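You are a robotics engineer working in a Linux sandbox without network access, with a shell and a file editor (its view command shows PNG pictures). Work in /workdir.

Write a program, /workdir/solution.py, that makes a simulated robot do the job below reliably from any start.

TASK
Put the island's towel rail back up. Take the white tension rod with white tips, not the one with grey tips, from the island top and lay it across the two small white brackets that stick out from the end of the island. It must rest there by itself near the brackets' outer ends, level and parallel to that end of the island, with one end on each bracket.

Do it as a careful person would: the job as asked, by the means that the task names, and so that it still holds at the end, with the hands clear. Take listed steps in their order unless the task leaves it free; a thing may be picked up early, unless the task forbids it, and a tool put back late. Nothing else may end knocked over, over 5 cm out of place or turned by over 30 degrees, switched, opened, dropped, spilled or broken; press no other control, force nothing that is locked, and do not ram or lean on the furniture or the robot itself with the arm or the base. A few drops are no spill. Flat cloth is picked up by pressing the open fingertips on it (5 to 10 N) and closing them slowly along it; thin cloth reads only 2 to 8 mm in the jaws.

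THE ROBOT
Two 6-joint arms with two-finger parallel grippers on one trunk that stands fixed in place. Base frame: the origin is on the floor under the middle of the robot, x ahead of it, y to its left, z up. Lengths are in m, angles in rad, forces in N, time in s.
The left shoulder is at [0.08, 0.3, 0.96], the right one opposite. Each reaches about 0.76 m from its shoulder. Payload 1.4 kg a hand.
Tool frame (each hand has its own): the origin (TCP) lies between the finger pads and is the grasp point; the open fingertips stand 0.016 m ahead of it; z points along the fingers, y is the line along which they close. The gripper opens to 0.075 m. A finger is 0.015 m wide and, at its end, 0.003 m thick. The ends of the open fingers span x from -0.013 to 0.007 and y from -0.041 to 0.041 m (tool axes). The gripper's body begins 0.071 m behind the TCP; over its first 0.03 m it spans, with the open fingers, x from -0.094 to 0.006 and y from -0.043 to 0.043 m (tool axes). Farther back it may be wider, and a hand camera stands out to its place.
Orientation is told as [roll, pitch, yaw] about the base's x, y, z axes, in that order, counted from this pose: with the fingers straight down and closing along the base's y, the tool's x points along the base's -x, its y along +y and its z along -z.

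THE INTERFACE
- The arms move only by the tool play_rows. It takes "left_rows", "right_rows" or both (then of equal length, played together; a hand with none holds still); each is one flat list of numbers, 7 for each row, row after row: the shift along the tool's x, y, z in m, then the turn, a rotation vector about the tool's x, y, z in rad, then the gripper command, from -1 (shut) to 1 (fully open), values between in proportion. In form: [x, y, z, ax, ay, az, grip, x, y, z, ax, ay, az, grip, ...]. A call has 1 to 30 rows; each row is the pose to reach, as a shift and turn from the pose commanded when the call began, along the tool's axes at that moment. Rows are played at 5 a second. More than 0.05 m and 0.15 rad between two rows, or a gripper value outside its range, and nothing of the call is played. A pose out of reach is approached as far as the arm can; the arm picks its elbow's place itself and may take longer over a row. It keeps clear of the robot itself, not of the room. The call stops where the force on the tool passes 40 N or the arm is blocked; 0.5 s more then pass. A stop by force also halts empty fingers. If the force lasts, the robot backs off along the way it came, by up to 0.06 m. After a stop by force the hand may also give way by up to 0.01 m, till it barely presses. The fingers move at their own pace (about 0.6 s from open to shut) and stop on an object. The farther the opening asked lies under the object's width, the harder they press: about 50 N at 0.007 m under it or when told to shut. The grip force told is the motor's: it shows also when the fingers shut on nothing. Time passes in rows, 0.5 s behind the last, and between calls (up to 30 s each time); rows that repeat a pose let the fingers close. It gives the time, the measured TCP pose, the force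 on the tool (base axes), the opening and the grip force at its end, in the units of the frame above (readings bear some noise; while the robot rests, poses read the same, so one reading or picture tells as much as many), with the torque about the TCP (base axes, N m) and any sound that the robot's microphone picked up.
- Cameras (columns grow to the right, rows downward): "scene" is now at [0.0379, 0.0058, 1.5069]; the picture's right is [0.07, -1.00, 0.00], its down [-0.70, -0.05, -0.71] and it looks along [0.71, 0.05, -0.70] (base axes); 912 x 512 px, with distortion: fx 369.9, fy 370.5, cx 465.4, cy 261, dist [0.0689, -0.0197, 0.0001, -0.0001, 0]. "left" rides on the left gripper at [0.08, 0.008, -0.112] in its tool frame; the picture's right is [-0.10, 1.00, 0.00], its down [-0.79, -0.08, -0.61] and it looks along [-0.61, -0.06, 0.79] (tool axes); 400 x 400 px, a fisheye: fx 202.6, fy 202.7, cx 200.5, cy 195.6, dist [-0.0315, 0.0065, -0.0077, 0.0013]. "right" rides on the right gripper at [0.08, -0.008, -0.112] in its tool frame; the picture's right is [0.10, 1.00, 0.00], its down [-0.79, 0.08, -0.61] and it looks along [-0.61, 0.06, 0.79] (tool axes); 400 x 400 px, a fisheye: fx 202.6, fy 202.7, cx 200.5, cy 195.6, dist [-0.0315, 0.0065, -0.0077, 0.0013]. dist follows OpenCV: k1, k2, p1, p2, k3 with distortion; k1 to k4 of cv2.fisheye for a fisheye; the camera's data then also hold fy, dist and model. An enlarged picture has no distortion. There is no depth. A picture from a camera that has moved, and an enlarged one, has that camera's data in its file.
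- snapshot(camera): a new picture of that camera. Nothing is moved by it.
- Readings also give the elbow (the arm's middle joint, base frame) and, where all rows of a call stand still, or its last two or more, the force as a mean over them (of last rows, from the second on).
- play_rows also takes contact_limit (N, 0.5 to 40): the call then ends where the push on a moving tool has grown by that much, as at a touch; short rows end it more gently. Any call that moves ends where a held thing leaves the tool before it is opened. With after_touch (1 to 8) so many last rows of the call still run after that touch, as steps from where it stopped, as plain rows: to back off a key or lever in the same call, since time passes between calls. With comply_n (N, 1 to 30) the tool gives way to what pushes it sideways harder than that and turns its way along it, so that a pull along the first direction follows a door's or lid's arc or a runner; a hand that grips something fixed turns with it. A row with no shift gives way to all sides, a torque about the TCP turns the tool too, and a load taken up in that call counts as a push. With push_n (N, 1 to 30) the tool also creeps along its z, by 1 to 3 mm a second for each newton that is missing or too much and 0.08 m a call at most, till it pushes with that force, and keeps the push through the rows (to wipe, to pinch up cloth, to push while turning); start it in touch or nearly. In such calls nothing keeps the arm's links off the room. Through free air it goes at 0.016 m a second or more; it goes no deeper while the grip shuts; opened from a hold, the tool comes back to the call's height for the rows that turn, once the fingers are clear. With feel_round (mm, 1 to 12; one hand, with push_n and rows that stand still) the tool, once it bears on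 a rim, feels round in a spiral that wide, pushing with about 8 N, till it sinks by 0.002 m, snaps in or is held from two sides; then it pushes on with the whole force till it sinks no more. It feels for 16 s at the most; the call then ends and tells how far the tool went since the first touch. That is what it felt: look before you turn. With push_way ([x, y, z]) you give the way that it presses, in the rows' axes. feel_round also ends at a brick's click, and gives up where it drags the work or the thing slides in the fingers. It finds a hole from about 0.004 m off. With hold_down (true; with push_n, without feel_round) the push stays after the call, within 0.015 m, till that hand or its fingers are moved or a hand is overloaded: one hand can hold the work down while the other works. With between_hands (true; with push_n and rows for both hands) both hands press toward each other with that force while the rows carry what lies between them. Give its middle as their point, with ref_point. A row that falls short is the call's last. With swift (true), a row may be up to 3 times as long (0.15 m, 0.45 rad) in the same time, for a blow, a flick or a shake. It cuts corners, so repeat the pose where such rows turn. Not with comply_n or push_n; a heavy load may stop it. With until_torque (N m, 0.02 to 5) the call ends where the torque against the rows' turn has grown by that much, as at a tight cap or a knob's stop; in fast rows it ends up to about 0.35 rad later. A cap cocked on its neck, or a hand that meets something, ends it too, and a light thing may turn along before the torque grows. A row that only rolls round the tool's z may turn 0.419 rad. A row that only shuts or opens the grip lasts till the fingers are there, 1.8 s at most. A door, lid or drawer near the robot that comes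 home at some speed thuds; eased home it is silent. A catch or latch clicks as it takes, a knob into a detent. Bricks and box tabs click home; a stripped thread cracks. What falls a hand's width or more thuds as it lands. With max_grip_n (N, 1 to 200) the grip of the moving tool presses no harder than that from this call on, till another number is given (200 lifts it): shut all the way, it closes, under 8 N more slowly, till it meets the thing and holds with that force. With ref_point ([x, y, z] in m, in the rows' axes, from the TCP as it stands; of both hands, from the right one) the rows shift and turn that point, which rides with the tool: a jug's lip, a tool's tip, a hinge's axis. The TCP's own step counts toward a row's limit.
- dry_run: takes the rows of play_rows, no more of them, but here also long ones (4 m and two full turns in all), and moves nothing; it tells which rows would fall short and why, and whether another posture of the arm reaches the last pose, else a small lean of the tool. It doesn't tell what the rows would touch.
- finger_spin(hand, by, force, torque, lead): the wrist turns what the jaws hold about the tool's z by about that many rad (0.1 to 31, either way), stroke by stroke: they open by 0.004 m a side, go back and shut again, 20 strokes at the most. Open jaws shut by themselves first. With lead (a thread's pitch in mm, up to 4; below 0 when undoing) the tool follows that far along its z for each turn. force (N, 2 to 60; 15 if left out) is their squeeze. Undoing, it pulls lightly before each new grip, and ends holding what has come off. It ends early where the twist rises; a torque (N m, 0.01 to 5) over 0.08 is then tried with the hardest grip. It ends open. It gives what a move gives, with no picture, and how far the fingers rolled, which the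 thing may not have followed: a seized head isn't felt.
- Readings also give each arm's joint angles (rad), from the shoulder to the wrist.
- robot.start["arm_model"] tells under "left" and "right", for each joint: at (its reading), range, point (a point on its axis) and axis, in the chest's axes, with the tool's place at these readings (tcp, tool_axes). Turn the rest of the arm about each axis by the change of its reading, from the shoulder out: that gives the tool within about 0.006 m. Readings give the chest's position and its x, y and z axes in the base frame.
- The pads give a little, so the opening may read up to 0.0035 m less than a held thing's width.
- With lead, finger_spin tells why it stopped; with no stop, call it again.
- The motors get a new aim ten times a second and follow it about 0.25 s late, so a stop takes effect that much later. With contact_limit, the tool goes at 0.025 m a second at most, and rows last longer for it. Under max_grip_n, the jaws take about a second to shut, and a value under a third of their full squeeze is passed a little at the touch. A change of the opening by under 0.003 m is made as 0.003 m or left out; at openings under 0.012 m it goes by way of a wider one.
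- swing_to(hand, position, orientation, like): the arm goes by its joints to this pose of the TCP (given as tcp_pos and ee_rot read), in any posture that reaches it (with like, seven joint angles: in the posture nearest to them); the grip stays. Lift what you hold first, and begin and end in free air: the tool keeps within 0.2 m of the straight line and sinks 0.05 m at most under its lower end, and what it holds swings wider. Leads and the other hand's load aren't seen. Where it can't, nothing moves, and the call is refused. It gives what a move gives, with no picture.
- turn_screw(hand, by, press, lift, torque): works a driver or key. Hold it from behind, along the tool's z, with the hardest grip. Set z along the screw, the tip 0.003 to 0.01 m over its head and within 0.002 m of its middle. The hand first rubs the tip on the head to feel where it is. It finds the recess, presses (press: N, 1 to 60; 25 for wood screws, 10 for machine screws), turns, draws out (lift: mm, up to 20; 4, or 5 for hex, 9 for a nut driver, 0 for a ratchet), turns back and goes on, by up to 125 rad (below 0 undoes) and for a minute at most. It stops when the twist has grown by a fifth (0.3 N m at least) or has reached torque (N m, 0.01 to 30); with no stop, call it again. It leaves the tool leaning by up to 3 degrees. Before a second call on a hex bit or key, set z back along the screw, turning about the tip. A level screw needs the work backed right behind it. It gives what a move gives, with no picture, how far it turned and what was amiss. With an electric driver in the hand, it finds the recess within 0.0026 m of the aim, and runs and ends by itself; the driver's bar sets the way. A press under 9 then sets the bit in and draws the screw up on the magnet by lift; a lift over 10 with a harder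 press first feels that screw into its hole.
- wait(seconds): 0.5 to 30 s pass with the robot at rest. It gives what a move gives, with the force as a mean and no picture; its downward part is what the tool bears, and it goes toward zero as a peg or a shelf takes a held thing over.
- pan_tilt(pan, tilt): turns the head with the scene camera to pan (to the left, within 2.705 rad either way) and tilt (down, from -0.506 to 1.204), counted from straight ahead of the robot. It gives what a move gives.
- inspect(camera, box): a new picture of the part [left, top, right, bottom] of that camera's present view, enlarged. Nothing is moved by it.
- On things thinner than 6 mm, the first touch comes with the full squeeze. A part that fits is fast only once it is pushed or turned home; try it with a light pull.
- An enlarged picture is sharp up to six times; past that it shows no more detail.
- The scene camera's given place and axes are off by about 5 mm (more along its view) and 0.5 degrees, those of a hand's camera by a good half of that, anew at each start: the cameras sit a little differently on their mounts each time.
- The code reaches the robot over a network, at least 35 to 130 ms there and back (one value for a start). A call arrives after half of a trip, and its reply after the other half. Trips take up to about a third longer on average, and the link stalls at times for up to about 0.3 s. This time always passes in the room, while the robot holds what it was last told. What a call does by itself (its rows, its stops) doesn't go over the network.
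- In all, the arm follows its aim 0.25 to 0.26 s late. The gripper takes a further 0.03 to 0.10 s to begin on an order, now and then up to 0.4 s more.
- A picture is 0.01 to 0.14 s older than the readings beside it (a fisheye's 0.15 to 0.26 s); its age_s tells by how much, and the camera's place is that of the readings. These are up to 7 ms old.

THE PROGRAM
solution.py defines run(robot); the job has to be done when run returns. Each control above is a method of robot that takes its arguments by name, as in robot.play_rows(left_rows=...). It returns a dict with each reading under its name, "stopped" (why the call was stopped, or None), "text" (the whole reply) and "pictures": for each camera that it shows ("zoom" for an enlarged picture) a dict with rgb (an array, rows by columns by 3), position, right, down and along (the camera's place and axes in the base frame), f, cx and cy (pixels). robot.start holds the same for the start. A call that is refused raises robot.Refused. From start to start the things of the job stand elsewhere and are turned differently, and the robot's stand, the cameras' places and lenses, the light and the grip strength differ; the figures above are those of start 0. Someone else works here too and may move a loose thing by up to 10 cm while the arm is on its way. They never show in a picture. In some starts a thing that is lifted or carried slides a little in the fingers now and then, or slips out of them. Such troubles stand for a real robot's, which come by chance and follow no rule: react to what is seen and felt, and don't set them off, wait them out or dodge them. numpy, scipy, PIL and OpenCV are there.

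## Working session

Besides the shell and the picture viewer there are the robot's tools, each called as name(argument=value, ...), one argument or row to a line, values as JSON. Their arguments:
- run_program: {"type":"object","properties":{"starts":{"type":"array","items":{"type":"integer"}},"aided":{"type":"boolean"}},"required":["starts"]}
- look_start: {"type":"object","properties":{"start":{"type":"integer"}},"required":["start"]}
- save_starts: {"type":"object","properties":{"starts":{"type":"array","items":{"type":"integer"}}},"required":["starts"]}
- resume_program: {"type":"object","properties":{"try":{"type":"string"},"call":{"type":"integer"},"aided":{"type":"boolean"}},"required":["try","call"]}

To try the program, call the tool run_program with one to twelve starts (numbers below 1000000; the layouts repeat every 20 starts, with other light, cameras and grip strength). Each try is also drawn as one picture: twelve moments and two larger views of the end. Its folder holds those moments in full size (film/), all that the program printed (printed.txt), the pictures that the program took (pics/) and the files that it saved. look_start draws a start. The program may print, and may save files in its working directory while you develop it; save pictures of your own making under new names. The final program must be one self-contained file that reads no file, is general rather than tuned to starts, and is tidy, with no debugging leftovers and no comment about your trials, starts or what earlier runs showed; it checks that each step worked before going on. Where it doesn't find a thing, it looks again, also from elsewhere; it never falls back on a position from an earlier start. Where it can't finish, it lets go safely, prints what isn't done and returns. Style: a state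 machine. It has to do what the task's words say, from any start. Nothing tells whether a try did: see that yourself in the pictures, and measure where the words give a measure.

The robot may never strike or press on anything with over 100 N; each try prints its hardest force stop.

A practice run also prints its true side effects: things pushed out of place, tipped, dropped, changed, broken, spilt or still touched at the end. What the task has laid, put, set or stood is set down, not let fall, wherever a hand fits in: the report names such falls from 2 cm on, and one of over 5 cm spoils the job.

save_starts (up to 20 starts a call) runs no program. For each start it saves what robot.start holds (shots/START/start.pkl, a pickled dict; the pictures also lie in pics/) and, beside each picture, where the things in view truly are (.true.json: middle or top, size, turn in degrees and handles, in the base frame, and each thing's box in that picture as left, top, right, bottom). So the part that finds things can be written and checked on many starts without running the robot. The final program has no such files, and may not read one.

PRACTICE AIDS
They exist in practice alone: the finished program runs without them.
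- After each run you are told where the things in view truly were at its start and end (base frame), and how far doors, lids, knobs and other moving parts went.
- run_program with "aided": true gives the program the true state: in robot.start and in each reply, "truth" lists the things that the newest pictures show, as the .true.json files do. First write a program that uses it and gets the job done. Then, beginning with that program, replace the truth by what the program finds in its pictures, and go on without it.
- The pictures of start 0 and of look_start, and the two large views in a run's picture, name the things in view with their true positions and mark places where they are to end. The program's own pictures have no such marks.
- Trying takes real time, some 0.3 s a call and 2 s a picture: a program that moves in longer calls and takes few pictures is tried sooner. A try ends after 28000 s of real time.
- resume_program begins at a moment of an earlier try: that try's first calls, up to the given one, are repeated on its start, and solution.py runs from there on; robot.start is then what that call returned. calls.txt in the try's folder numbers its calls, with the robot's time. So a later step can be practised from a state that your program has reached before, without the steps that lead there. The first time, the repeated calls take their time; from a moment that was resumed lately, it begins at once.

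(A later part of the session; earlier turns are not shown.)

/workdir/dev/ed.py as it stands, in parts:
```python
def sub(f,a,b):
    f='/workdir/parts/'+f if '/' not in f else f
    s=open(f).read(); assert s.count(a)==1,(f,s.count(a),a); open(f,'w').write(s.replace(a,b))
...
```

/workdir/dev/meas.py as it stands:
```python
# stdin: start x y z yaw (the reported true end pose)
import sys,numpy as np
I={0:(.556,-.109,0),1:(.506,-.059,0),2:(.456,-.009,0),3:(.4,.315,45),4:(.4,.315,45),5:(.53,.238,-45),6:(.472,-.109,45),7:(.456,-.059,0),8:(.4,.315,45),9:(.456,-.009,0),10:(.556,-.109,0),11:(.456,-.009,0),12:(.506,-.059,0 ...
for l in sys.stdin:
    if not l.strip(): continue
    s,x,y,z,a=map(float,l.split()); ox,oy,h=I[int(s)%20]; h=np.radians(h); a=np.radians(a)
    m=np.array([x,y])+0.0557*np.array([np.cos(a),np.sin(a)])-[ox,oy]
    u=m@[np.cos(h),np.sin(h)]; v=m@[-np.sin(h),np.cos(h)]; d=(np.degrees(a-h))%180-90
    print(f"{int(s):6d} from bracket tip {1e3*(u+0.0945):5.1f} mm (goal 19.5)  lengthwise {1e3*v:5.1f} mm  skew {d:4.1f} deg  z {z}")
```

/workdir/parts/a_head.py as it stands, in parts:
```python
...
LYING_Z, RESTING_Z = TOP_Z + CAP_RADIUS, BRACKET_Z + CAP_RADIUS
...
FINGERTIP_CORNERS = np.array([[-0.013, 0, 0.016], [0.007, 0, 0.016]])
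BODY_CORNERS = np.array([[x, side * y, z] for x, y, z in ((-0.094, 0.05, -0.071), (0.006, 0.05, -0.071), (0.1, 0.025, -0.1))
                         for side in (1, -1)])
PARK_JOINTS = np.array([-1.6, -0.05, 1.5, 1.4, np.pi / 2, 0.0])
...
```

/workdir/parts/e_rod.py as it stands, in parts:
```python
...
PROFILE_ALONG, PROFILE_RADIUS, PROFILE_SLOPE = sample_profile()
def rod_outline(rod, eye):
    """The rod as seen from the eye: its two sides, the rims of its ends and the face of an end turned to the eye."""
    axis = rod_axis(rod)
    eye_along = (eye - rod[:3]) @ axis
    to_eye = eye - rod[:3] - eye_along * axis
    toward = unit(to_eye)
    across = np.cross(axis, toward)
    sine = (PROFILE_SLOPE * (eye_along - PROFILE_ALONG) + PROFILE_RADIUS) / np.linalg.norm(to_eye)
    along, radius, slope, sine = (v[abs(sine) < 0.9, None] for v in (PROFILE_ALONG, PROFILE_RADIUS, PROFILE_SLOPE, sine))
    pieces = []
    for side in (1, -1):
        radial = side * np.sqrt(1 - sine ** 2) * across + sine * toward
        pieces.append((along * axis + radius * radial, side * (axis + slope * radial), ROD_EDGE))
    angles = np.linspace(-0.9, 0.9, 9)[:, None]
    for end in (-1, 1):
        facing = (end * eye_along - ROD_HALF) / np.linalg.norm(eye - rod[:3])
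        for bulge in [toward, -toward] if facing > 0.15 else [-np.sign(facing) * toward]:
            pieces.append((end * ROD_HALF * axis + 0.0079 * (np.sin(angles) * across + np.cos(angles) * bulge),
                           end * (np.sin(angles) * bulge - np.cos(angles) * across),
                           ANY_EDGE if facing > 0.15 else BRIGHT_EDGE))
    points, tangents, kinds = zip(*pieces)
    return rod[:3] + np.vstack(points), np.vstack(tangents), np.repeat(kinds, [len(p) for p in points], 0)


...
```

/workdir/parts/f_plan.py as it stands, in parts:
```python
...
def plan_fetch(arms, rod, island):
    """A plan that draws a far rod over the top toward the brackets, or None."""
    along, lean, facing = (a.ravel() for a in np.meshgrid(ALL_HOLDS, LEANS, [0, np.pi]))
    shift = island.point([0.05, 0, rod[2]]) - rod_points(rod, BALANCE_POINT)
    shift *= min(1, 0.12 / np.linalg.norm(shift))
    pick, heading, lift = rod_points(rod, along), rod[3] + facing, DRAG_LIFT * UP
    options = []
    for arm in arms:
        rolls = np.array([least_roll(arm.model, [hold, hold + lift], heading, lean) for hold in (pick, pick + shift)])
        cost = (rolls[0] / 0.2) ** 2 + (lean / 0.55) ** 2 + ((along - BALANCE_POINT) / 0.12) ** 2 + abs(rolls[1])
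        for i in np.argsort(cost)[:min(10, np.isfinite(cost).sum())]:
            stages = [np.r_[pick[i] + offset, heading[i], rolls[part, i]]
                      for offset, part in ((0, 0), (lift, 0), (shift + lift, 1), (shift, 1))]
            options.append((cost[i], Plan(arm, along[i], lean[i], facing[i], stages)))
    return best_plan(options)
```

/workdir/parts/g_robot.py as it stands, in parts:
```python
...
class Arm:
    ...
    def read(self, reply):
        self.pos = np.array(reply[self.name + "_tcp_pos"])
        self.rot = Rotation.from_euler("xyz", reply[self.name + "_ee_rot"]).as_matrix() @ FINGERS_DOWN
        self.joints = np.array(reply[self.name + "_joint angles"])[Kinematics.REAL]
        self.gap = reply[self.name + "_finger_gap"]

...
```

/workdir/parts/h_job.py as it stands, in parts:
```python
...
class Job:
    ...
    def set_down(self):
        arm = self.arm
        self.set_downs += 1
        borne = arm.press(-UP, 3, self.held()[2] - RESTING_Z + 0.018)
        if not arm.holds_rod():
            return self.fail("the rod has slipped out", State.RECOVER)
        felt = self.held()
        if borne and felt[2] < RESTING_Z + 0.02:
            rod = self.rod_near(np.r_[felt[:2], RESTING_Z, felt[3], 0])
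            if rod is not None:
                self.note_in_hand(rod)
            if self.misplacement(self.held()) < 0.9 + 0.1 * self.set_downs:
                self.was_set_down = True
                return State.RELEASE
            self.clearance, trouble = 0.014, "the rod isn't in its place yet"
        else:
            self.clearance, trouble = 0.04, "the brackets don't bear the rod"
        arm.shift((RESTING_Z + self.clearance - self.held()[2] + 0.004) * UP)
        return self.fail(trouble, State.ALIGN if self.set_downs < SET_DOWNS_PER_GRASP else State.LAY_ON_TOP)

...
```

```bash
cd /workdir && python3 - <<'EOF'
exec(open('/workdir/dev/ed.py').read())
sub('f_plan.py','shift *= min(1, 0.12 / np.linalg.norm(shift))','shift *= 0.12 / max(np.linalg.norm(shift), 0.12)')
sub('a_head.py','''BODY_CORNERS = np.array([[x, side * y, z] for x, y, z in ((-0.094, 0.05, -0.071), (0.006, 0.05, -0.071), (0.1, 0.025, -0.1))
                         for side in (1, -1)])''','''BODY_CORNERS = np.array([[x, side * y, z] for side in (1, -1)
                         for x, y, z in ((-0.094, 0.05, -0.071), (0.006, 0.05, -0.071), (0.1, 0.025, -0.1))])''')
sub('e_rod.py','''    along, radius, slope, sine = (v[abs(sine) < 0.9, None] for v in (PROFILE_ALONG, PROFILE_RADIUS, PROFILE_SLOPE, sine))
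''','''    grazed = abs(sine) < 0.9
    along, radius, slope, sine = (v[grazed, None] for v in (PROFILE_ALONG, PROFILE_RADIUS, PROFILE_SLOPE, sine))
''')
sub('h_job.py','if borne and felt[2] < RESTING_Z + 0.02:','if borne and felt[2] < RESTING_Z + 0.015:')
# section headings
for f,t in (('b_kin.py','The arms\' geometry'),('c_view.py','Pictures and their edges'),('d_island.py','Finding the island and its brackets'),
            ('e_rod.py','Finding the rod'),('f_plan.py','Choosing a hand, a grasp and a route'),('g_robot.py','Moving and looking'),('h_job.py','The job')):
    p='parts/'+f; s=open(p).read()
    if not s.startswith('# ---'): open(p,'w').write(f'# --- {t} ---\n\n'+s)
EOF
bash dev/build.sh && awk 'length>120{print FILENAME":"FNR": "length}' solution.py; python3 - <<'EOF'
import ast,re
s=open('/workdir/solution.py').read(); t=ast.parse(s)
names=set()
for n in ast.walk(t):
    if isinstance(n,(ast.FunctionDef,ast.ClassDef)): names.add(n.name)
    if isinstance(n,ast.Name) and isinstance(n.ctx,ast.Store): names.add(n.id)
    if isinstance(n,ast.Attribute) and isinstance(n.ctx,ast.Store): names.add(n.attr)
    if isinstance(n,ast.arg): names.add(n.arg)
print([n for n in sorted(names) if len(re.findall(r'\b'+n+r'\b',s))<2])
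print(re.findall(r'open\(|truth|pickle|import \w+',s))
EOF
sed -n '/^# --- The job/,$p' solution.py
```

```text
['align', 'approach', 'carry', 'check_brackets', 'find_island', 'find_rod', 'give_up', 'recover', 'set_down']
['import Counter', 'import Enum', 'import cv2', 'import numpy', 'import Rotation']
# --- The job ---

WHITE = 0.74
APPROACH_GAP, STANDOFF = 0.045, 0.025
SEARCH_PANS = (0, 0.6, -0.6, 0.3, -0.3)
MOST_VISITS, SET_DOWNS_PER_GRASP = 16, 4


class State(Enum):
    CLEAR_VIEW = auto()
    FIND_ISLAND = auto()
    CHECK_BRACKETS = auto()
    FIND_ROD = auto()
    APPROACH = auto()
    GRASP = auto()
    CARRY = auto()
    ALIGN = auto()
    SET_DOWN = auto()
    LAY_ON_TOP = auto()
    RELEASE = auto()
    RECOVER = auto()
    GIVE_UP = auto()
    DONE = auto()


class Job:
    """The state machine. Each state has the method of its name, which returns the next state."""

    def __init__(self, robot):
        self.robot, self.head = robot, Head(robot)
        self.arms = [Arm(robot, "left"), Arm(robot, "right")]
        self.arm = self.island = self.rod = self.plan = self.in_hand = None
        self.clearance, self.set_downs, self.was_set_down = 0, 0, False
        self.visits, self.trouble = Counter(), None

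    def run(self):
        state = State.CLEAR_VIEW
        while state is not State.DONE:
            self.visits[state] += 1
            if self.visits[state] > MOST_VISITS:
                state = State.GIVE_UP
            try:
                state = getattr(self, state.name.lower())()
            except (Stopped, self.robot.Refused) as stop:
                following = State.DONE if state is State.GIVE_UP else State.RECOVER
                state = self.fail(f"a move was cut short ({stop})", following)

    def fail(self, trouble, state):
        self.trouble = trouble
        print(f"{trouble}; next: {state.name}")
        return state

    # States

    def clear_view(self):
        for arm in self.arms:
            arm.park()
        return State.CHECK_BRACKETS if self.island else State.FIND_ISLAND

    def find_island(self):
        head, visit = self.head, self.visits[State.FIND_ISLAND] - 1
        if visit >= len(SEARCH_PANS):
            return State.GIVE_UP
        aside = turn_about(UP, SEARCH_PANS[visit])
        head.turn_to(aside @ [0.6, 0, TOP_Z])
        rough = search_island(head.look())
        if rough is None:
            return self.fail("the island isn't in view", State.FIND_ISLAND)
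        head.turn_to(turn_about(UP, SEARCH_PANS[visit] / 3) @ rough.point([0.05, 0, TOP_Z]))
        head.look()
        overview = head.zoom(rough.point([[x, y, TOP_Z] for x in (-0.12, 0.25) for y in (TOP_LEFT, TOP_RIGHT)]), 0.02)
        close_ups = [head.zoom(rough.point([[-0.11, y, 0.8], [0.02, y, TOP_Z]]), 0.02) for y in (BRACKET_Y, -BRACKET_Y)]
        found = fit_island(rough, overview, close_ups)
        if found is None:
            return self.fail("the brackets aren't seen", State.FIND_ISLAND)
        self.island, head.mount_error = found
        return State.CHECK_BRACKETS

    def check_brackets(self):
        self.head.look()
        rod = self.rod_on_brackets()
        if rod is None:
            return State.FIND_ROD
        self.robot.wait(seconds=2)
        later = self.rod_on_brackets()
        if later is None or abs(rod_ends(later) - rod_ends(rod)).max() > 0.002:
            return self.fail("the rod isn't at rest on the brackets", State.CHECK_BRACKETS)
        if self.was_set_down and self.misplacement(later) < 1.6:
            print("The rod rests on both brackets, near their outer ends.")
            return State.DONE
        self.rod = later
        return self.fail("the rod lies on the brackets, but not where it was put", State.APPROACH)

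    def find_rod(self):
        for line in sorted(pale_lines(self.head.look(), self.island), key=lambda rod: np.hypot(*rod[:2])):
            view = self.head.zoom(rod_points(line, [-0.3, 0.3]), 0.02)
            rod = locate_rod([view], either_way(line), (0.18, 0.015, 0.06))
            if rod is not None and tip_brightness(view, rod) > WHITE:
                self.rod = rod
                return State.APPROACH
        return self.fail("the white-tipped rod isn't seen", State.FIND_ISLAND)

    def approach(self):
        plan = plan_transfer(self.arms, self.rod, self.island, self.head.eye)
        if plan is None and self.rod[2] > TOP_Z:
            plan = plan_fetch(self.arms, self.rod, self.island)
        if plan is None:
            return self.fail("the rod is out of reach", State.GIVE_UP)
        self.plan, self.arm = plan, plan.arm
        pos, rot = plan.pose(plan.pick)
        self.arm.opening = APPROACH_GAP
        self.arm.unpark(pos + (HOVER + LYING_Z - self.rod[2]) * way_out(rot), rot)
        for _ in range(2):
            stage = self.pick_as_hand_sees_it()
            if stage is None:
                return self.fail("the rod is no longer where it was", State.CLEAR_VIEW)
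            pos, rot = plan.pose(stage)
            self.arm.settle(pos + STANDOFF * way_out(rot), rot)
        rod = self.rod_near(self.rod)
        if rod is not None and self.has_moved(rod):
            return self.fail("the rod is no longer where it was", State.CLEAR_VIEW)
        return State.GRASP

    def grasp(self):
        arm, on_top = self.arm, self.rod[2] > TOP_Z
        if not on_top:
            arm.settle(arm.pos - (STANDOFF + 0.008) * way_out(arm.rot), arm.rot)
        elif not arm.press(-way_out(arm.rot), 2, STANDOFF + 0.025):
            return self.fail("the fingers didn't meet the top", State.RECOVER)
        arm.fingers(0.037, 0.03, 0.024, 0.019)
        if on_top and abs(self.plan.pick[4]) > 0.1:
            arm.press(-UP, 2, 0.02)
        self.note_in_hand(self.rod)
        arm.fingers(0.015, 0.012, 0, 0, 0)
        if not arm.holds_rod():
            return self.fail("the fingers shut on no rod", State.RECOVER)
        rod = self.rod_near(self.rod)
        if rod is not None and self.has_moved(rod):
            return self.fail("the rod lies elsewhere in the fingers", State.RELEASE)
        self.note_in_hand(self.rod if rod is None else rod)
        self.was_set_down = False
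        return State.CARRY

    def carry(self):
        plan, arm = self.plan, self.arm
        arm.settle(arm.pos + plan.route[0][:3] - plan.pick[:3], arm.rot, 0.004)
        arm.aim = (arm.pos, arm.aim[1])
        for start, end in zip(plan.route, plan.route[1:]):
            if not arm.holds_rod():
                return self.fail("the rod has slipped out", State.RECOVER)
            arm.glide(plan.poses(start, end))
        self.clearance, self.set_downs = 0.03, 0
        return State.LAY_ON_TOP if plan.haven is None else State.ALIGN

    def align(self):
        arm, goal = self.arm, self.plan.rod(self.plan.rest)
        goal[2] += self.clearance
        for moves in range(5):
            if not arm.holds_rod():
                return self.fail("the rod has slipped out", State.RECOVER)
            seen = self.rod_near(self.held())
            if seen is not None:
                self.note_in_hand(tilt_to_match(self.held(), seen, arm.pos, self.head.eye))
                if moves and self.misplacement(self.held()) < 0.5 and abs(self.held()[4]) < 0.02:
                    break
            elif moves:
                return self.fail("the held rod isn't seen", State.LAY_ON_TOP)
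            self.bring_to(goal)
            if self.misplacement(self.held()) > 1.6:
                return self.fail("the rod can't be brought over the brackets", State.LAY_ON_TOP)
        return State.SET_DOWN

    def set_down(self):
        arm = self.arm
        self.set_downs += 1
        borne = arm.press(-UP, 3, self.held()[2] - RESTING_Z + 0.018)
        if not arm.holds_rod():
            return self.fail("the rod has slipped out", State.RECOVER)
        felt = self.held()
        if borne and felt[2] < RESTING_Z + 0.015:
            rod = self.rod_near(np.r_[felt[:2], RESTING_Z, felt[3], 0])
            if rod is not None:
                self.note_in_hand(rod)
            if self.misplacement(self.held()) < 0.9 + 0.1 * self.set_downs:
                self.was_set_down = True
                return State.RELEASE
            self.clearance, trouble = 0.014, "the rod isn't in its place yet"
        else:
            self.clearance, trouble = 0.04, "the brackets don't bear the rod"
        arm.shift((RESTING_Z + self.clearance - self.held()[2] + 0.004) * UP)
        return self.fail(trouble, State.ALIGN if self.set_downs < SET_DOWNS_PER_GRASP else State.LAY_ON_TOP)

    def lay_on_top(self):
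        plan, arm = self.plan, self.arm
        if plan.haven is not None and self.island.local(self.held()[:3])[0] < 0.02:
            above = np.r_[plan.rest[:2], plan.haven[2], plan.rest[3:]]
            arm.glide(plan.poses(above, above))
            arm.glide(plan.poses(above, plan.haven))
        arm.shift(min(LYING_Z + 0.015 - self.held()[2], 0) * UP)
        arm.press(-UP, 2, 0.04)
        if self.held()[2] > LYING_Z + 0.02:
            return self.fail("the rod isn't down on the top", State.LAY_ON_TOP)
        return State.RELEASE

    def release(self):
        arm = self.arm
        arm.shift(0.004 * UP)
        # Barely open jaws still cage the rod, so that it comes to rest between them and doesn't roll off.
        arm.fingers(*[arm.gap + 0.002] * 4)
        arm.fingers(*[arm.gap + 0.003] * 3, 0.023, 0.023, 0.03, 0.038, APPROACH_GAP, APPROACH_GAP)
        arm.shift(0.035 * way_out(arm.rot), step=0.006)
        return State.CLEAR_VIEW

    def recover(self):
        arm = self.arm
        if arm and arm.holds_rod():
            arm.fingers(0, 0, 0)
        if arm and arm.holds_rod():
            return State.LAY_ON_TOP
        if arm and arm.pos[2] < SAFE_Z:
            arm.shift(0.035 * way_out(arm.rot))
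        return State.CLEAR_VIEW

    def give_up(self):
        print(f"Not done: the rod doesn't rest in its place on the brackets, since {self.trouble}.")
        if self.arm and self.arm.holds_rod():
            self.lay_on_top()
            self.release()
        self.clear_view()
        return State.DONE

    # What the states share

    def held(self):
        """The rod in the fingers, by the arm's readings."""
        middle, axis = self.in_hand
        return rod_at(self.arm.pos + self.arm.rot @ middle, self.arm.rot @ axis)

    def note_in_hand(self, rod):
        self.in_hand = (rod[:3] - self.arm.pos) @ self.arm.rot, rod_axis(rod) @ self.arm.rot

    def bring_to(self, goal):
        rod = self.held()
        spin = turn(np.cross(rod_axis(rod), rod_axis(goal)))
        self.arm.settle(goal[:3] + spin @ (self.arm.pos - rod[:3]), spin @ self.arm.rot, 0.0015)

    def misplacement(self, rod):
        """How far the rod's ends are from their places over the brackets; 1 is just good enough to let go."""
        ends = self.island.local(rod_ends(rod))
        return max(abs(ends[:, 0] - REST_X).max() / 0.008, np.ptp(ends[:, 0]) / 0.01, abs(ends[:, 1].mean()) / 0.0055)

    def has_moved(self, rod):
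        """Whether the rod lies too far from where it was found for the plan to hold."""
        return np.linalg.norm(rod[:3] - self.rod[:3]) > 0.025

    def rod_near(self, guess):
        """The rod as the head sees it past the arm, or None. Height and slope stay as guessed."""
        return locate_rod(self.head.zoom_on_rod(guess), [guess], (0.11, 0.035, 0.2), self.arm.hides)

    def rod_on_brackets(self):
        middle = np.r_[self.island.point([-0.055, 0, RESTING_Z]), self.island.heading + np.pi / 2, 0]
        return locate_rod(self.head.zoom_on_rod(middle), either_way(middle), (0.03, 0.04, 0.15))

    def pick_as_hand_sees_it(self):
        """The plan's pick, put right sideways and in heading by the hand's camera; None if that sees no rod."""
        plan, sideways = self.plan, self.arm.rot[:, 1]
        rod, clearness = match_rod([self.arm.look()], self.rod, (0.008, 0.035, 0.12), 0.001,
                                   lambda eye, points: np.linalg.norm(points - plan.pick[:3], axis=1) > 0.11)
        if clearness < CLEAR:
            return None
        level = unit(sideways * [1, 1, 0])
        offset = (rod_points(rod, plan.along) - plan.pick[:3]) @ sideways / (level @ sideways)
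        return plan.pick + np.r_[offset * level, rod[3] - self.rod[3], 0]


def run(robot):
    Job(robot).run()
```

run_program(
  starts=[200,201,202,203,204,205,206,207,208,209],
)

```text
start 200: the program ran to its end; ended at 87 s after 68 calls; force stops 0; side effects: none; picture: runs/024_start200/film.png
truly, at the start (base frame, m): white-tipped tension rod middle [0.588, -0.046, 0.93], turned 81.0 degrees; sprung end of the white-tipped tension rod middle [0.618, 0.14, 0.93], slid to -0.0 (shut 0.0, open 0.05)
truly, at the end (base frame, m): white-tipped tension rod middle [0.483, -0.161, 0.885], turned 89.0 degrees
truly, parts that move: sprung end of the white-tipped tension rod slides from 0 (shut) to 50 (open) mm: -0 at the start, -0 to -0 on the way, -0 at the end; right island drawer slides from 0 (shut) to 300 (open) mm: 0 at the start, 0 to 0 on the way, 0 at the end
The rod rests on both brackets, near their outer ends.

start 201: the program ran to its end; ended at 84 s after 61 calls; force stops 0; side effects: none; picture: runs/024_start201/film.png
truly, at the start (base frame, m): white-tipped tension rod middle [0.611, 0.007, 0.93], turned 122.0 degrees; sprung end of the white-tipped tension rod middle [0.511, 0.166, 0.93], slid to -0.0 (shut 0.0, open 0.05)
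truly, at the end (base frame, m): white-tipped tension rod middle [0.434, -0.115, 0.885], turned 90.0 degrees
truly, parts that move: sprung end of the white-tipped tension rod slides from 0 (shut) to 50 (open) mm: -0 at the start, -0 to -0 on the way, -0 at the end; right island drawer slides from 0 (shut) to 300 (open) mm: 0 at the start, 0 to 0 on the way, 0 at the end
The rod rests on both brackets, near their outer ends.

start 202: the program ran to its end; ended at 82 s after 64 calls; force stops 0; side effects: none; picture: runs/024_start202/film.png
truly, at the start (base frame, m): white-tipped tension rod middle [0.645, 0.088, 0.93], turned 128.0 degrees; sprung end of the white-tipped tension rod middle [0.529, 0.237, 0.93], slid to -0.0 (shut 0.0, open 0.05)
truly, at the end (base frame, m): white-tipped tension rod middle [0.385, -0.067, 0.885], turned 90.0 degrees
truly, parts that move: sprung end of the white-tipped tension rod slides from 0 (shut) to 50 (open) mm: -0 at the start, -0 to -0 on the way, -0 at the end; right island drawer slides from 0 (shut) to 300 (open) mm: 0 at the start, 0 to 0 on the way, 0 at the end
The rod rests on both brackets, near their outer ends.

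start 203: the program ran to its end; ended at 75 s after 61 calls; force stops 0; side effects: none; picture: runs/024_start203/film.png
truly, at the start (base frame, m): white-tipped tension rod middle [0.431, 0.487, 0.93], turned -64.0 degrees; right island drawer middle [0.573, 0.6, 0.784], slid to 0.0 (shut 0.0, open 0.3); sprung end of the white-tipped tension rod middle [0.513, 0.318, 0.93], slid to -0.0 (shut 0.0, open 0.05)
truly, at the end (base frame, m): white-tipped tension rod middle [0.311, 0.304, 0.885], turned -45.0 degrees
truly, parts that move: right island drawer slides from 0 (shut) to 300 (open) mm: 0 at the start, 0 to 0 on the way, 0 at the end; sprung end of the white-tipped tension rod slides from 0 (shut) to 50 (open) mm: -0 at the start, -0 to -0 on the way, -0 at the end
The rod rests on both brackets, near their outer ends.

start 204: the program ran to its end; ended at 75 s after 60 calls; force stops 0; side effects: none; picture: runs/024_start204/film.png
truly, at the start (base frame, m): white-tipped tension rod middle [0.507, 0.53, 0.93], turned -56.0 degrees; sprung end of the white-tipped tension rod middle [0.613, 0.375, 0.93], slid to -0.0 (shut 0.0, open 0.05)
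truly, at the end (base frame, m): white-tipped tension rod middle [0.31, 0.302, 0.885], turned -45.0 degrees
truly, parts that move: sprung end of the white-tipped tension rod slides from 0 (shut) to 50 (open) mm: -0 at the start, -0 to -0 on the way, -0 at the end; right island drawer slides from 0 (shut) to 300 (open) mm: 0 at the start, 0 to 0 on the way, 0 at the end
The rod rests on both brackets, near their outer ends.

start 205: the program ran to its end; ended at 81 s after 63 calls; force stops 0; side effects: none; picture: runs/024_start205/film.png
truly, at the start (base frame, m): white-tipped tension rod middle [0.466, 0.008, 0.93], turned -1.0 degrees; sprung end of the white-tipped tension rod middle [0.655, 0.005, 0.93], slid to -0.0 (shut 0.0, open 0.05)
truly, at the end (base frame, m): white-tipped tension rod middle [0.436, 0.251, 0.885], turned 45.0 degrees
truly, parts that move: sprung end of the white-tipped tension rod slides from 0 (shut) to 50 (open) mm: -0 at the start, -0 to -0 on the way, -0 at the end
The rod rests on both brackets, near their outer ends.

start 206: the program ran to its end; ended at 89 s after 63 calls; force stops 0; side effects: none; picture: runs/024_start206/film.png
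truly, at the start (base frame, m): white-tipped tension rod middle [0.522, 0.11, 0.93], turned 9.0 degrees; right island drawer middle [0.644, 0.176, 0.784], slid to 0.0 (shut 0.0, open 0.3); sprung end of the white-tipped tension rod middle [0.708, 0.14, 0.93], slid to -0.0 (shut 0.0, open 0.05)
truly, at the end (base frame, m): white-tipped tension rod middle [0.38, -0.124, 0.885], turned -45.0 degrees
truly, parts that move: right island drawer slides from 0 (shut) to 300 (open) mm: 0 at the start, 0 to 0 on the way, 0 at the end; sprung end of the white-tipped tension rod slides from 0 (shut) to 50 (open) mm: -0 at the start, -0 to -0 on the way, -0 at the end
The rod rests on both brackets, near their outer ends.

start 207: the program ran to its end; ended at 77 s after 64 calls; force stops 0; side effects: none; picture: runs/024_start207/film.png
truly, at the start (base frame, m): white-tipped tension rod middle [0.544, -0.055, 0.93], turned 94.0 degrees; sprung end of the white-tipped tension rod middle [0.531, 0.132, 0.93], slid to -0.0 (shut 0.0, open 0.05)
truly, at the end (base frame, m): white-tipped tension rod middle [0.383, -0.117, 0.885], turned 91.0 degrees
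truly, parts that move: sprung end of the white-tipped tension rod slides from 0 (shut) to 50 (open) mm: -0 at the start, -0 to -0 on the way, -0 at the end; right island drawer slides from 0 (shut) to 300 (open) mm: 0 at the start, 0 to 0 on the way, 0 at the end
The rod rests on both brackets, near their outer ends.

start 208: the program ran to its end; ended at 76 s after 60 calls; force stops 0; side effects: none; picture: runs/024_start208/film.png
truly, at the start (base frame, m): white-tipped tension rod middle [0.428, 0.506, 0.929], turned -45.0 degrees; right island drawer middle [0.573, 0.6, 0.784], slid to 0.0 (shut 0.0, open 0.3)
truly, at the end (base frame, m): white-tipped tension rod middle [0.31, 0.303, 0.885], turned -45.0 degrees
truly, parts that move: right island drawer slides from 0 (shut) to 300 (open) mm: 0 at the start, 0 to 0 on the way, 0 at the end; sprung end of the white-tipped tension rod slides from 0 (shut) to 50 (open) mm: -0 at the start, -0 to -0 on the way, -0 at the end
The rod rests on both brackets, near their outer ends.

start 209: the program ran to its end; ended at 78 s after 60 calls; force stops 0; side effects: none; picture: runs/024_start209/film.png
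truly, at the start (base frame, m): white-tipped tension rod middle [0.64, -0.161, 0.93], turned 158.0 degrees; sprung end of the white-tipped tension rod middle [0.466, -0.089, 0.93], slid to -0.0 (shut 0.0, open 0.05)
truly, at the end (base frame, m): white-tipped tension rod middle [0.384, 0.047, 0.885], turned -90.0 degrees
truly, parts that move: sprung end of the white-tipped tension rod slides from 0 (shut) to 50 (open) mm: -0 at the start, -0 to -0 on the way, -0 at the end; right island drawer slides from 0 (shut) to 300 (open) mm: 0 at the start, 0 to 0 on the way, 0 at the end
The rod rests on both brackets, near their outer ends.
```

run_program(
  starts=[210,211,212,213,214,215,216,217,218,219],
)

```text
start 210: the program ran to its end; ended at 83 s after 62 calls; force stops 0; side effects: none; picture: runs/025_start210/film.png
truly, at the start (base frame, m): white-tipped tension rod middle [0.654, -0.094, 0.93], turned -134.0 degrees; sprung end of the white-tipped tension rod middle [0.522, -0.229, 0.93], slid to -0.0 (shut 0.0, open 0.05)
truly, at the end (base frame, m): white-tipped tension rod middle [0.486, -0.053, 0.885], turned -90.0 degrees
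truly, parts that move: sprung end of the white-tipped tension rod slides from 0 (shut) to 50 (open) mm: -0 at the start, -0 to -0 on the way, -0 at the end; right island drawer slides from 0 (shut) to 300 (open) mm: 0 at the start, 0 to 0 on the way, 0 at the end
The rod rests on both brackets, near their outer ends.

start 211: the program ran to its end; ended at 74 s after 62 calls; force stops 0; side effects: none; picture: runs/025_start211/film.png
truly, at the start (base frame, m): white-tipped tension rod middle [0.588, -0.076, 0.93], turned -118.0 degrees; sprung end of the white-tipped tension rod middle [0.499, -0.242, 0.93], slid to -0.0 (shut 0.0, open 0.05)
truly, at the end (base frame, m): white-tipped tension rod middle [0.386, 0.048, 0.885], turned -90.0 degrees
truly, parts that move: sprung end of the white-tipped tension rod slides from 0 (shut) to 50 (open) mm: -0 at the start, -0 to -0 on the way, -0 at the end; right island drawer slides from 0 (shut) to 300 (open) mm: 0 at the start, 0 to 0 on the way, 0 at the end
The rod rests on both brackets, near their outer ends.

start 212: the program ran to its end; ended at 73 s after 59 calls; force stops 0; side effects: none; picture: runs/025_start212/film.png
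truly, at the start (base frame, m): white-tipped tension rod middle [0.619, -0.075, 0.93], turned -140.0 degrees; sprung end of the white-tipped tension rod middle [0.476, -0.197, 0.93], slid to -0.0 (shut 0.0, open 0.05)
truly, at the end (base frame, m): white-tipped tension rod middle [0.437, 0.0, 0.885], turned -90.0 degrees
truly, parts that move: sprung end of the white-tipped tension rod slides from 0 (shut) to 50 (open) mm: -0 at the start, -0 to -0 on the way, -0 at the end; right island drawer slides from 0 (shut) to 300 (open) mm: 0 at the start, 0 to 0 on the way, 0 at the end
The rod rests on both brackets, near their outer ends.

start 213: the program ran to its end; ended at 80 s after 60 calls; force stops 0; side effects: none; picture: runs/025_start213/film.png
truly, at the start (base frame, m): white-tipped tension rod middle [0.591, 0.176, 0.929], turned -46.0 degrees; right island drawer middle [0.644, 0.176, 0.784], slid to 0.0 (shut 0.0, open 0.3); sprung end of the white-tipped tension rod middle [0.722, 0.041, 0.93], slid to -0.0 (shut 0.0, open 0.05)
truly, at the end (base frame, m): white-tipped tension rod middle [0.381, -0.123, 0.885], turned -45.0 degrees
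truly, parts that move: right island drawer slides from 0 (shut) to 300 (open) mm: 0 at the start, 0 to 0 on the way, 0 at the end; sprung end of the white-tipped tension rod slides from 0 (shut) to 50 (open) mm: -0 at the start, -0 to -0 on the way, -0 at the end; sprung end of the grey-tipped tension rod slides from 0 (shut) to 50 (open) mm: -0 at the start, -0 to -0 on the way, -0 at the end
The rod rests on both brackets, near their outer ends.

start 214: the program ran to its end; ended at 84 s after 63 calls; force stops 0; side effects: none; picture: runs/025_start214/film.png
truly, at the start (base frame, m): white-tipped tension rod middle [0.697, 0.353, 0.93], turned -120.0 degrees; sprung end of the white-tipped tension rod middle [0.604, 0.19, 0.93], slid to -0.0 (shut 0.0, open 0.05)
truly, at the end (base frame, m): white-tipped tension rod middle [0.422, 0.261, 0.885], turned 135.0 degrees; sprung end of the white-tipped tension rod middle [0.29, 0.394, 0.885], slid to -0.0 (shut 0.0, open 0.05)
truly, parts that move: sprung end of the white-tipped tension rod slides from 0 (shut) to 50 (open) mm: -0 at the start, -0 to -0 on the way, -0 at the end; right island drawer slides from 0 (shut) to 300 (open) mm: 0 at the start, 0 to 0 on the way, 0 at the end
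The rod rests on both brackets, near their outer ends.

start 215: the program ran to its end; ended at 79 s after 62 calls; force stops 0; side effects: none; picture: runs/025_start215/film.png
truly, at the start (base frame, m): white-tipped tension rod middle [0.56, -0.041, 0.93], turned 1.0 degrees
truly, at the end (base frame, m): white-tipped tension rod middle [0.436, 0.182, 0.885], turned 45.0 degrees
truly, parts that move: sprung end of the white-tipped tension rod slides from 0 (shut) to 50 (open) mm: -0 at the start, -0 to -0 on the way, -0 at the end
The rod rests on both brackets, near their outer ends.

start 216: the program ran to its end; ended at 74 s after 60 calls; force stops 0; side effects: none; picture: runs/025_start216/film.png
truly, at the start (base frame, m): white-tipped tension rod middle [0.586, -0.258, 0.93], turned 44.0 degrees
truly, at the end (base frame, m): white-tipped tension rod middle [0.382, -0.112, 0.885], turned 90.0 degrees
truly, parts that move: sprung end of the white-tipped tension rod slides from 0 (shut) to 50 (open) mm: -0 at the start, -0 to -0 on the way, -0 at the end; right island drawer slides from 0 (shut) to 300 (open) mm: 0 at the start, 0 to 0 on the way, 0 at the end
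The rod rests on both brackets, near their outer ends.

start 217: the program ran to its end; ended at 118 s after 94 calls; force stops 0; side effects: none; picture: runs/025_start217/film.png
truly, at the start (base frame, m): white-tipped tension rod middle [0.722, -0.114, 0.93], turned -175.0 degrees; sprung end of the white-tipped tension rod middle [0.535, -0.13, 0.93], slid to -0.0 (shut 0.0, open 0.05)
truly, at the end (base frame, m): white-tipped tension rod middle [0.43, -0.001, 0.885], turned -90.0 degrees
truly, parts that move: sprung end of the white-tipped tension rod slides from 0 (shut) to 50 (open) mm: -0 at the start, -0 to -0 on the way, -0 at the end; right island drawer slides from 0 (shut) to 300 (open) mm: 0 at the start, 0 to 0 on the way, 0 at the end
The rod rests on both brackets, near their outer ends.

start 218: the program ran to its end; ended at 75 s after 59 calls; force stops 0; side effects: none; picture: runs/025_start218/film.png
truly, at the start (base frame, m): white-tipped tension rod middle [0.579, 0.045, 0.93], turned -27.0 degrees
truly, at the end (base frame, m): white-tipped tension rod middle [0.385, -0.006, 0.885], turned -90.0 degrees
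truly, parts that move: sprung end of the white-tipped tension rod slides from 0 (shut) to 50 (open) mm: -0 at the start, -0 to -0 on the way, -0 at the end; right island drawer slides from 0 (shut) to 300 (open) mm: 0 at the start, 0 to 0 on the way, 0 at the end
The rod rests on both brackets, near their outer ends.

start 219: the program ran to its end; ended at 80 s after 60 calls; force stops 0; side effects: none; picture: runs/025_start219/film.png
truly, at the start (base frame, m): white-tipped tension rod middle [0.622, -0.199, 0.929], turned -179.0 degrees; sprung end of the white-tipped tension rod middle [0.434, -0.202, 0.928], slid to -0.0 (shut 0.0, open 0.05)
truly, at the end (base frame, m): white-tipped tension rod middle [0.434, 0.047, 0.885], turned -90.0 degrees
truly, parts that move: sprung end of the white-tipped tension rod slides from 0 (shut) to 50 (open) mm: -0 at the start, -0 to -0 on the way, -0 at the end; right island drawer slides from 0 (shut) to 300 (open) mm: 0 at the start, 0 to 0 on the way, 0 at the end
The rod rests on both brackets, near their outer ends.
```

```bash
cd /workdir && python3 dev/meas.py <<'EOF'
200 0.483 -0.161 0.885 89
201 0.434 -0.115 0.885 90
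202 0.385 -0.067 0.885 90
203 0.311 0.304 0.885 -45
204 0.31 0.302 0.885 -45
205 0.436 0.251 0.885 45
206 0.38 -0.124 0.885 -45
207 0.383 -0.117 0.885 91
208 0.31 0.303 0.885 -45
209 0.384 0.047 0.885 -90
210 0.486 -0.053 0.885 -90
211 0.386 0.048 0.885 -90
212 0.437 0.0 0.885 -90
213 0.381 -0.123 0.885 -45
214 0.422 0.261 0.885 135
215 0.436 0.182 0.885 45
216 0.382 -0.112 0.885 90
217 0.43 -0.001 0.885 -90
218 0.385 -0.006 0.885 -90
219 0.434 0.047 0.885 -90
EOF
python3 - <<'EOF'
import glob,cv2,numpy as np
rows=[]
for d in sorted(glob.glob('/workdir/runs/02[45]_start*')):
    z=sorted(glob.glob(d+'/pics/*_zoom.png'))[-2:]
    im=np.hstack([cv2.resize(cv2.imread(p),(200,112),interpolation=cv2.INTER_AREA) for p in z]); cv2.putText(im,d[-3:],(3,14),0,.5,(0,255,0),1)
    rows.append(cv2.copyMakeBorder(im,2,2,3,3,cv2.BORDER_CONSTANT))
cv2.imwrite('/workdir/view/finals.png',np.vstack([np.hstack(rows[i:i+4]) for i in range(0,20,4)]))
EOF
cmp solution.py runs/025_start219/solution.py && echo same file
```

```text
   200 from bracket tip  22.5 mm (goal 19.5)  lengthwise   3.7 mm  skew -1.0 deg  z 0.885
   201 from bracket tip  22.5 mm (goal 19.5)  lengthwise  -0.3 mm  skew  0.0 deg  z 0.885
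   202 from bracket tip  23.5 mm (goal 19.5)  lengthwise  -2.3 mm  skew  0.0 deg  z 0.885
   203 from bracket tip  23.8 mm (goal 19.5)  lengthwise  -0.5 mm  skew  0.0 deg  z 0.885
   204 from bracket tip  21.7 mm (goal 19.5)  lengthwise  -1.3 mm  skew  0.0 deg  z 0.885
   205 from bracket tip  18.8 mm (goal 19.5)  lengthwise  -1.6 mm  skew  0.0 deg  z 0.885
   206 from bracket tip  18.8 mm (goal 19.5)  lengthwise  -1.3 mm  skew  0.0 deg  z 0.885
   207 from bracket tip  20.5 mm (goal 19.5)  lengthwise  -2.3 mm  skew  1.0 deg  z 0.885
   208 from bracket tip  22.4 mm (goal 19.5)  lengthwise  -0.5 mm  skew  0.0 deg  z 0.885
   209 from bracket tip  22.5 mm (goal 19.5)  lengthwise   0.3 mm  skew  0.0 deg  z 0.885
   210 from bracket tip  24.5 mm (goal 19.5)  lengthwise   0.3 mm  skew  0.0 deg  z 0.885
   211 from bracket tip  24.5 mm (goal 19.5)  lengthwise   1.3 mm  skew  0.0 deg  z 0.885
   212 from bracket tip  25.5 mm (goal 19.5)  lengthwise   3.3 mm  skew  0.0 deg  z 0.885
   213 from bracket tip  20.3 mm (goal 19.5)  lengthwise  -1.3 mm  skew  0.0 deg  z 0.885
   214 from bracket tip  22.4 mm (goal 19.5)  lengthwise   2.0 mm  skew  0.0 deg  z 0.885
   215 from bracket tip  17.4 mm (goal 19.5)  lengthwise  -0.2 mm  skew  0.0 deg  z 0.885
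   216 from bracket tip  20.5 mm (goal 19.5)  lengthwise   2.7 mm  skew  0.0 deg  z 0.885
   217 from bracket tip  18.5 mm (goal 19.5)  lengthwise   2.3 mm  skew  0.0 deg  z 0.885
   218 from bracket tip  23.5 mm (goal 19.5)  lengthwise  -2.7 mm  skew  0.0 deg  z 0.885
   219 from bracket tip  22.5 mm (goal 19.5)  lengthwise   0.3 mm  skew  0.0 deg  z 0.885
same file
```

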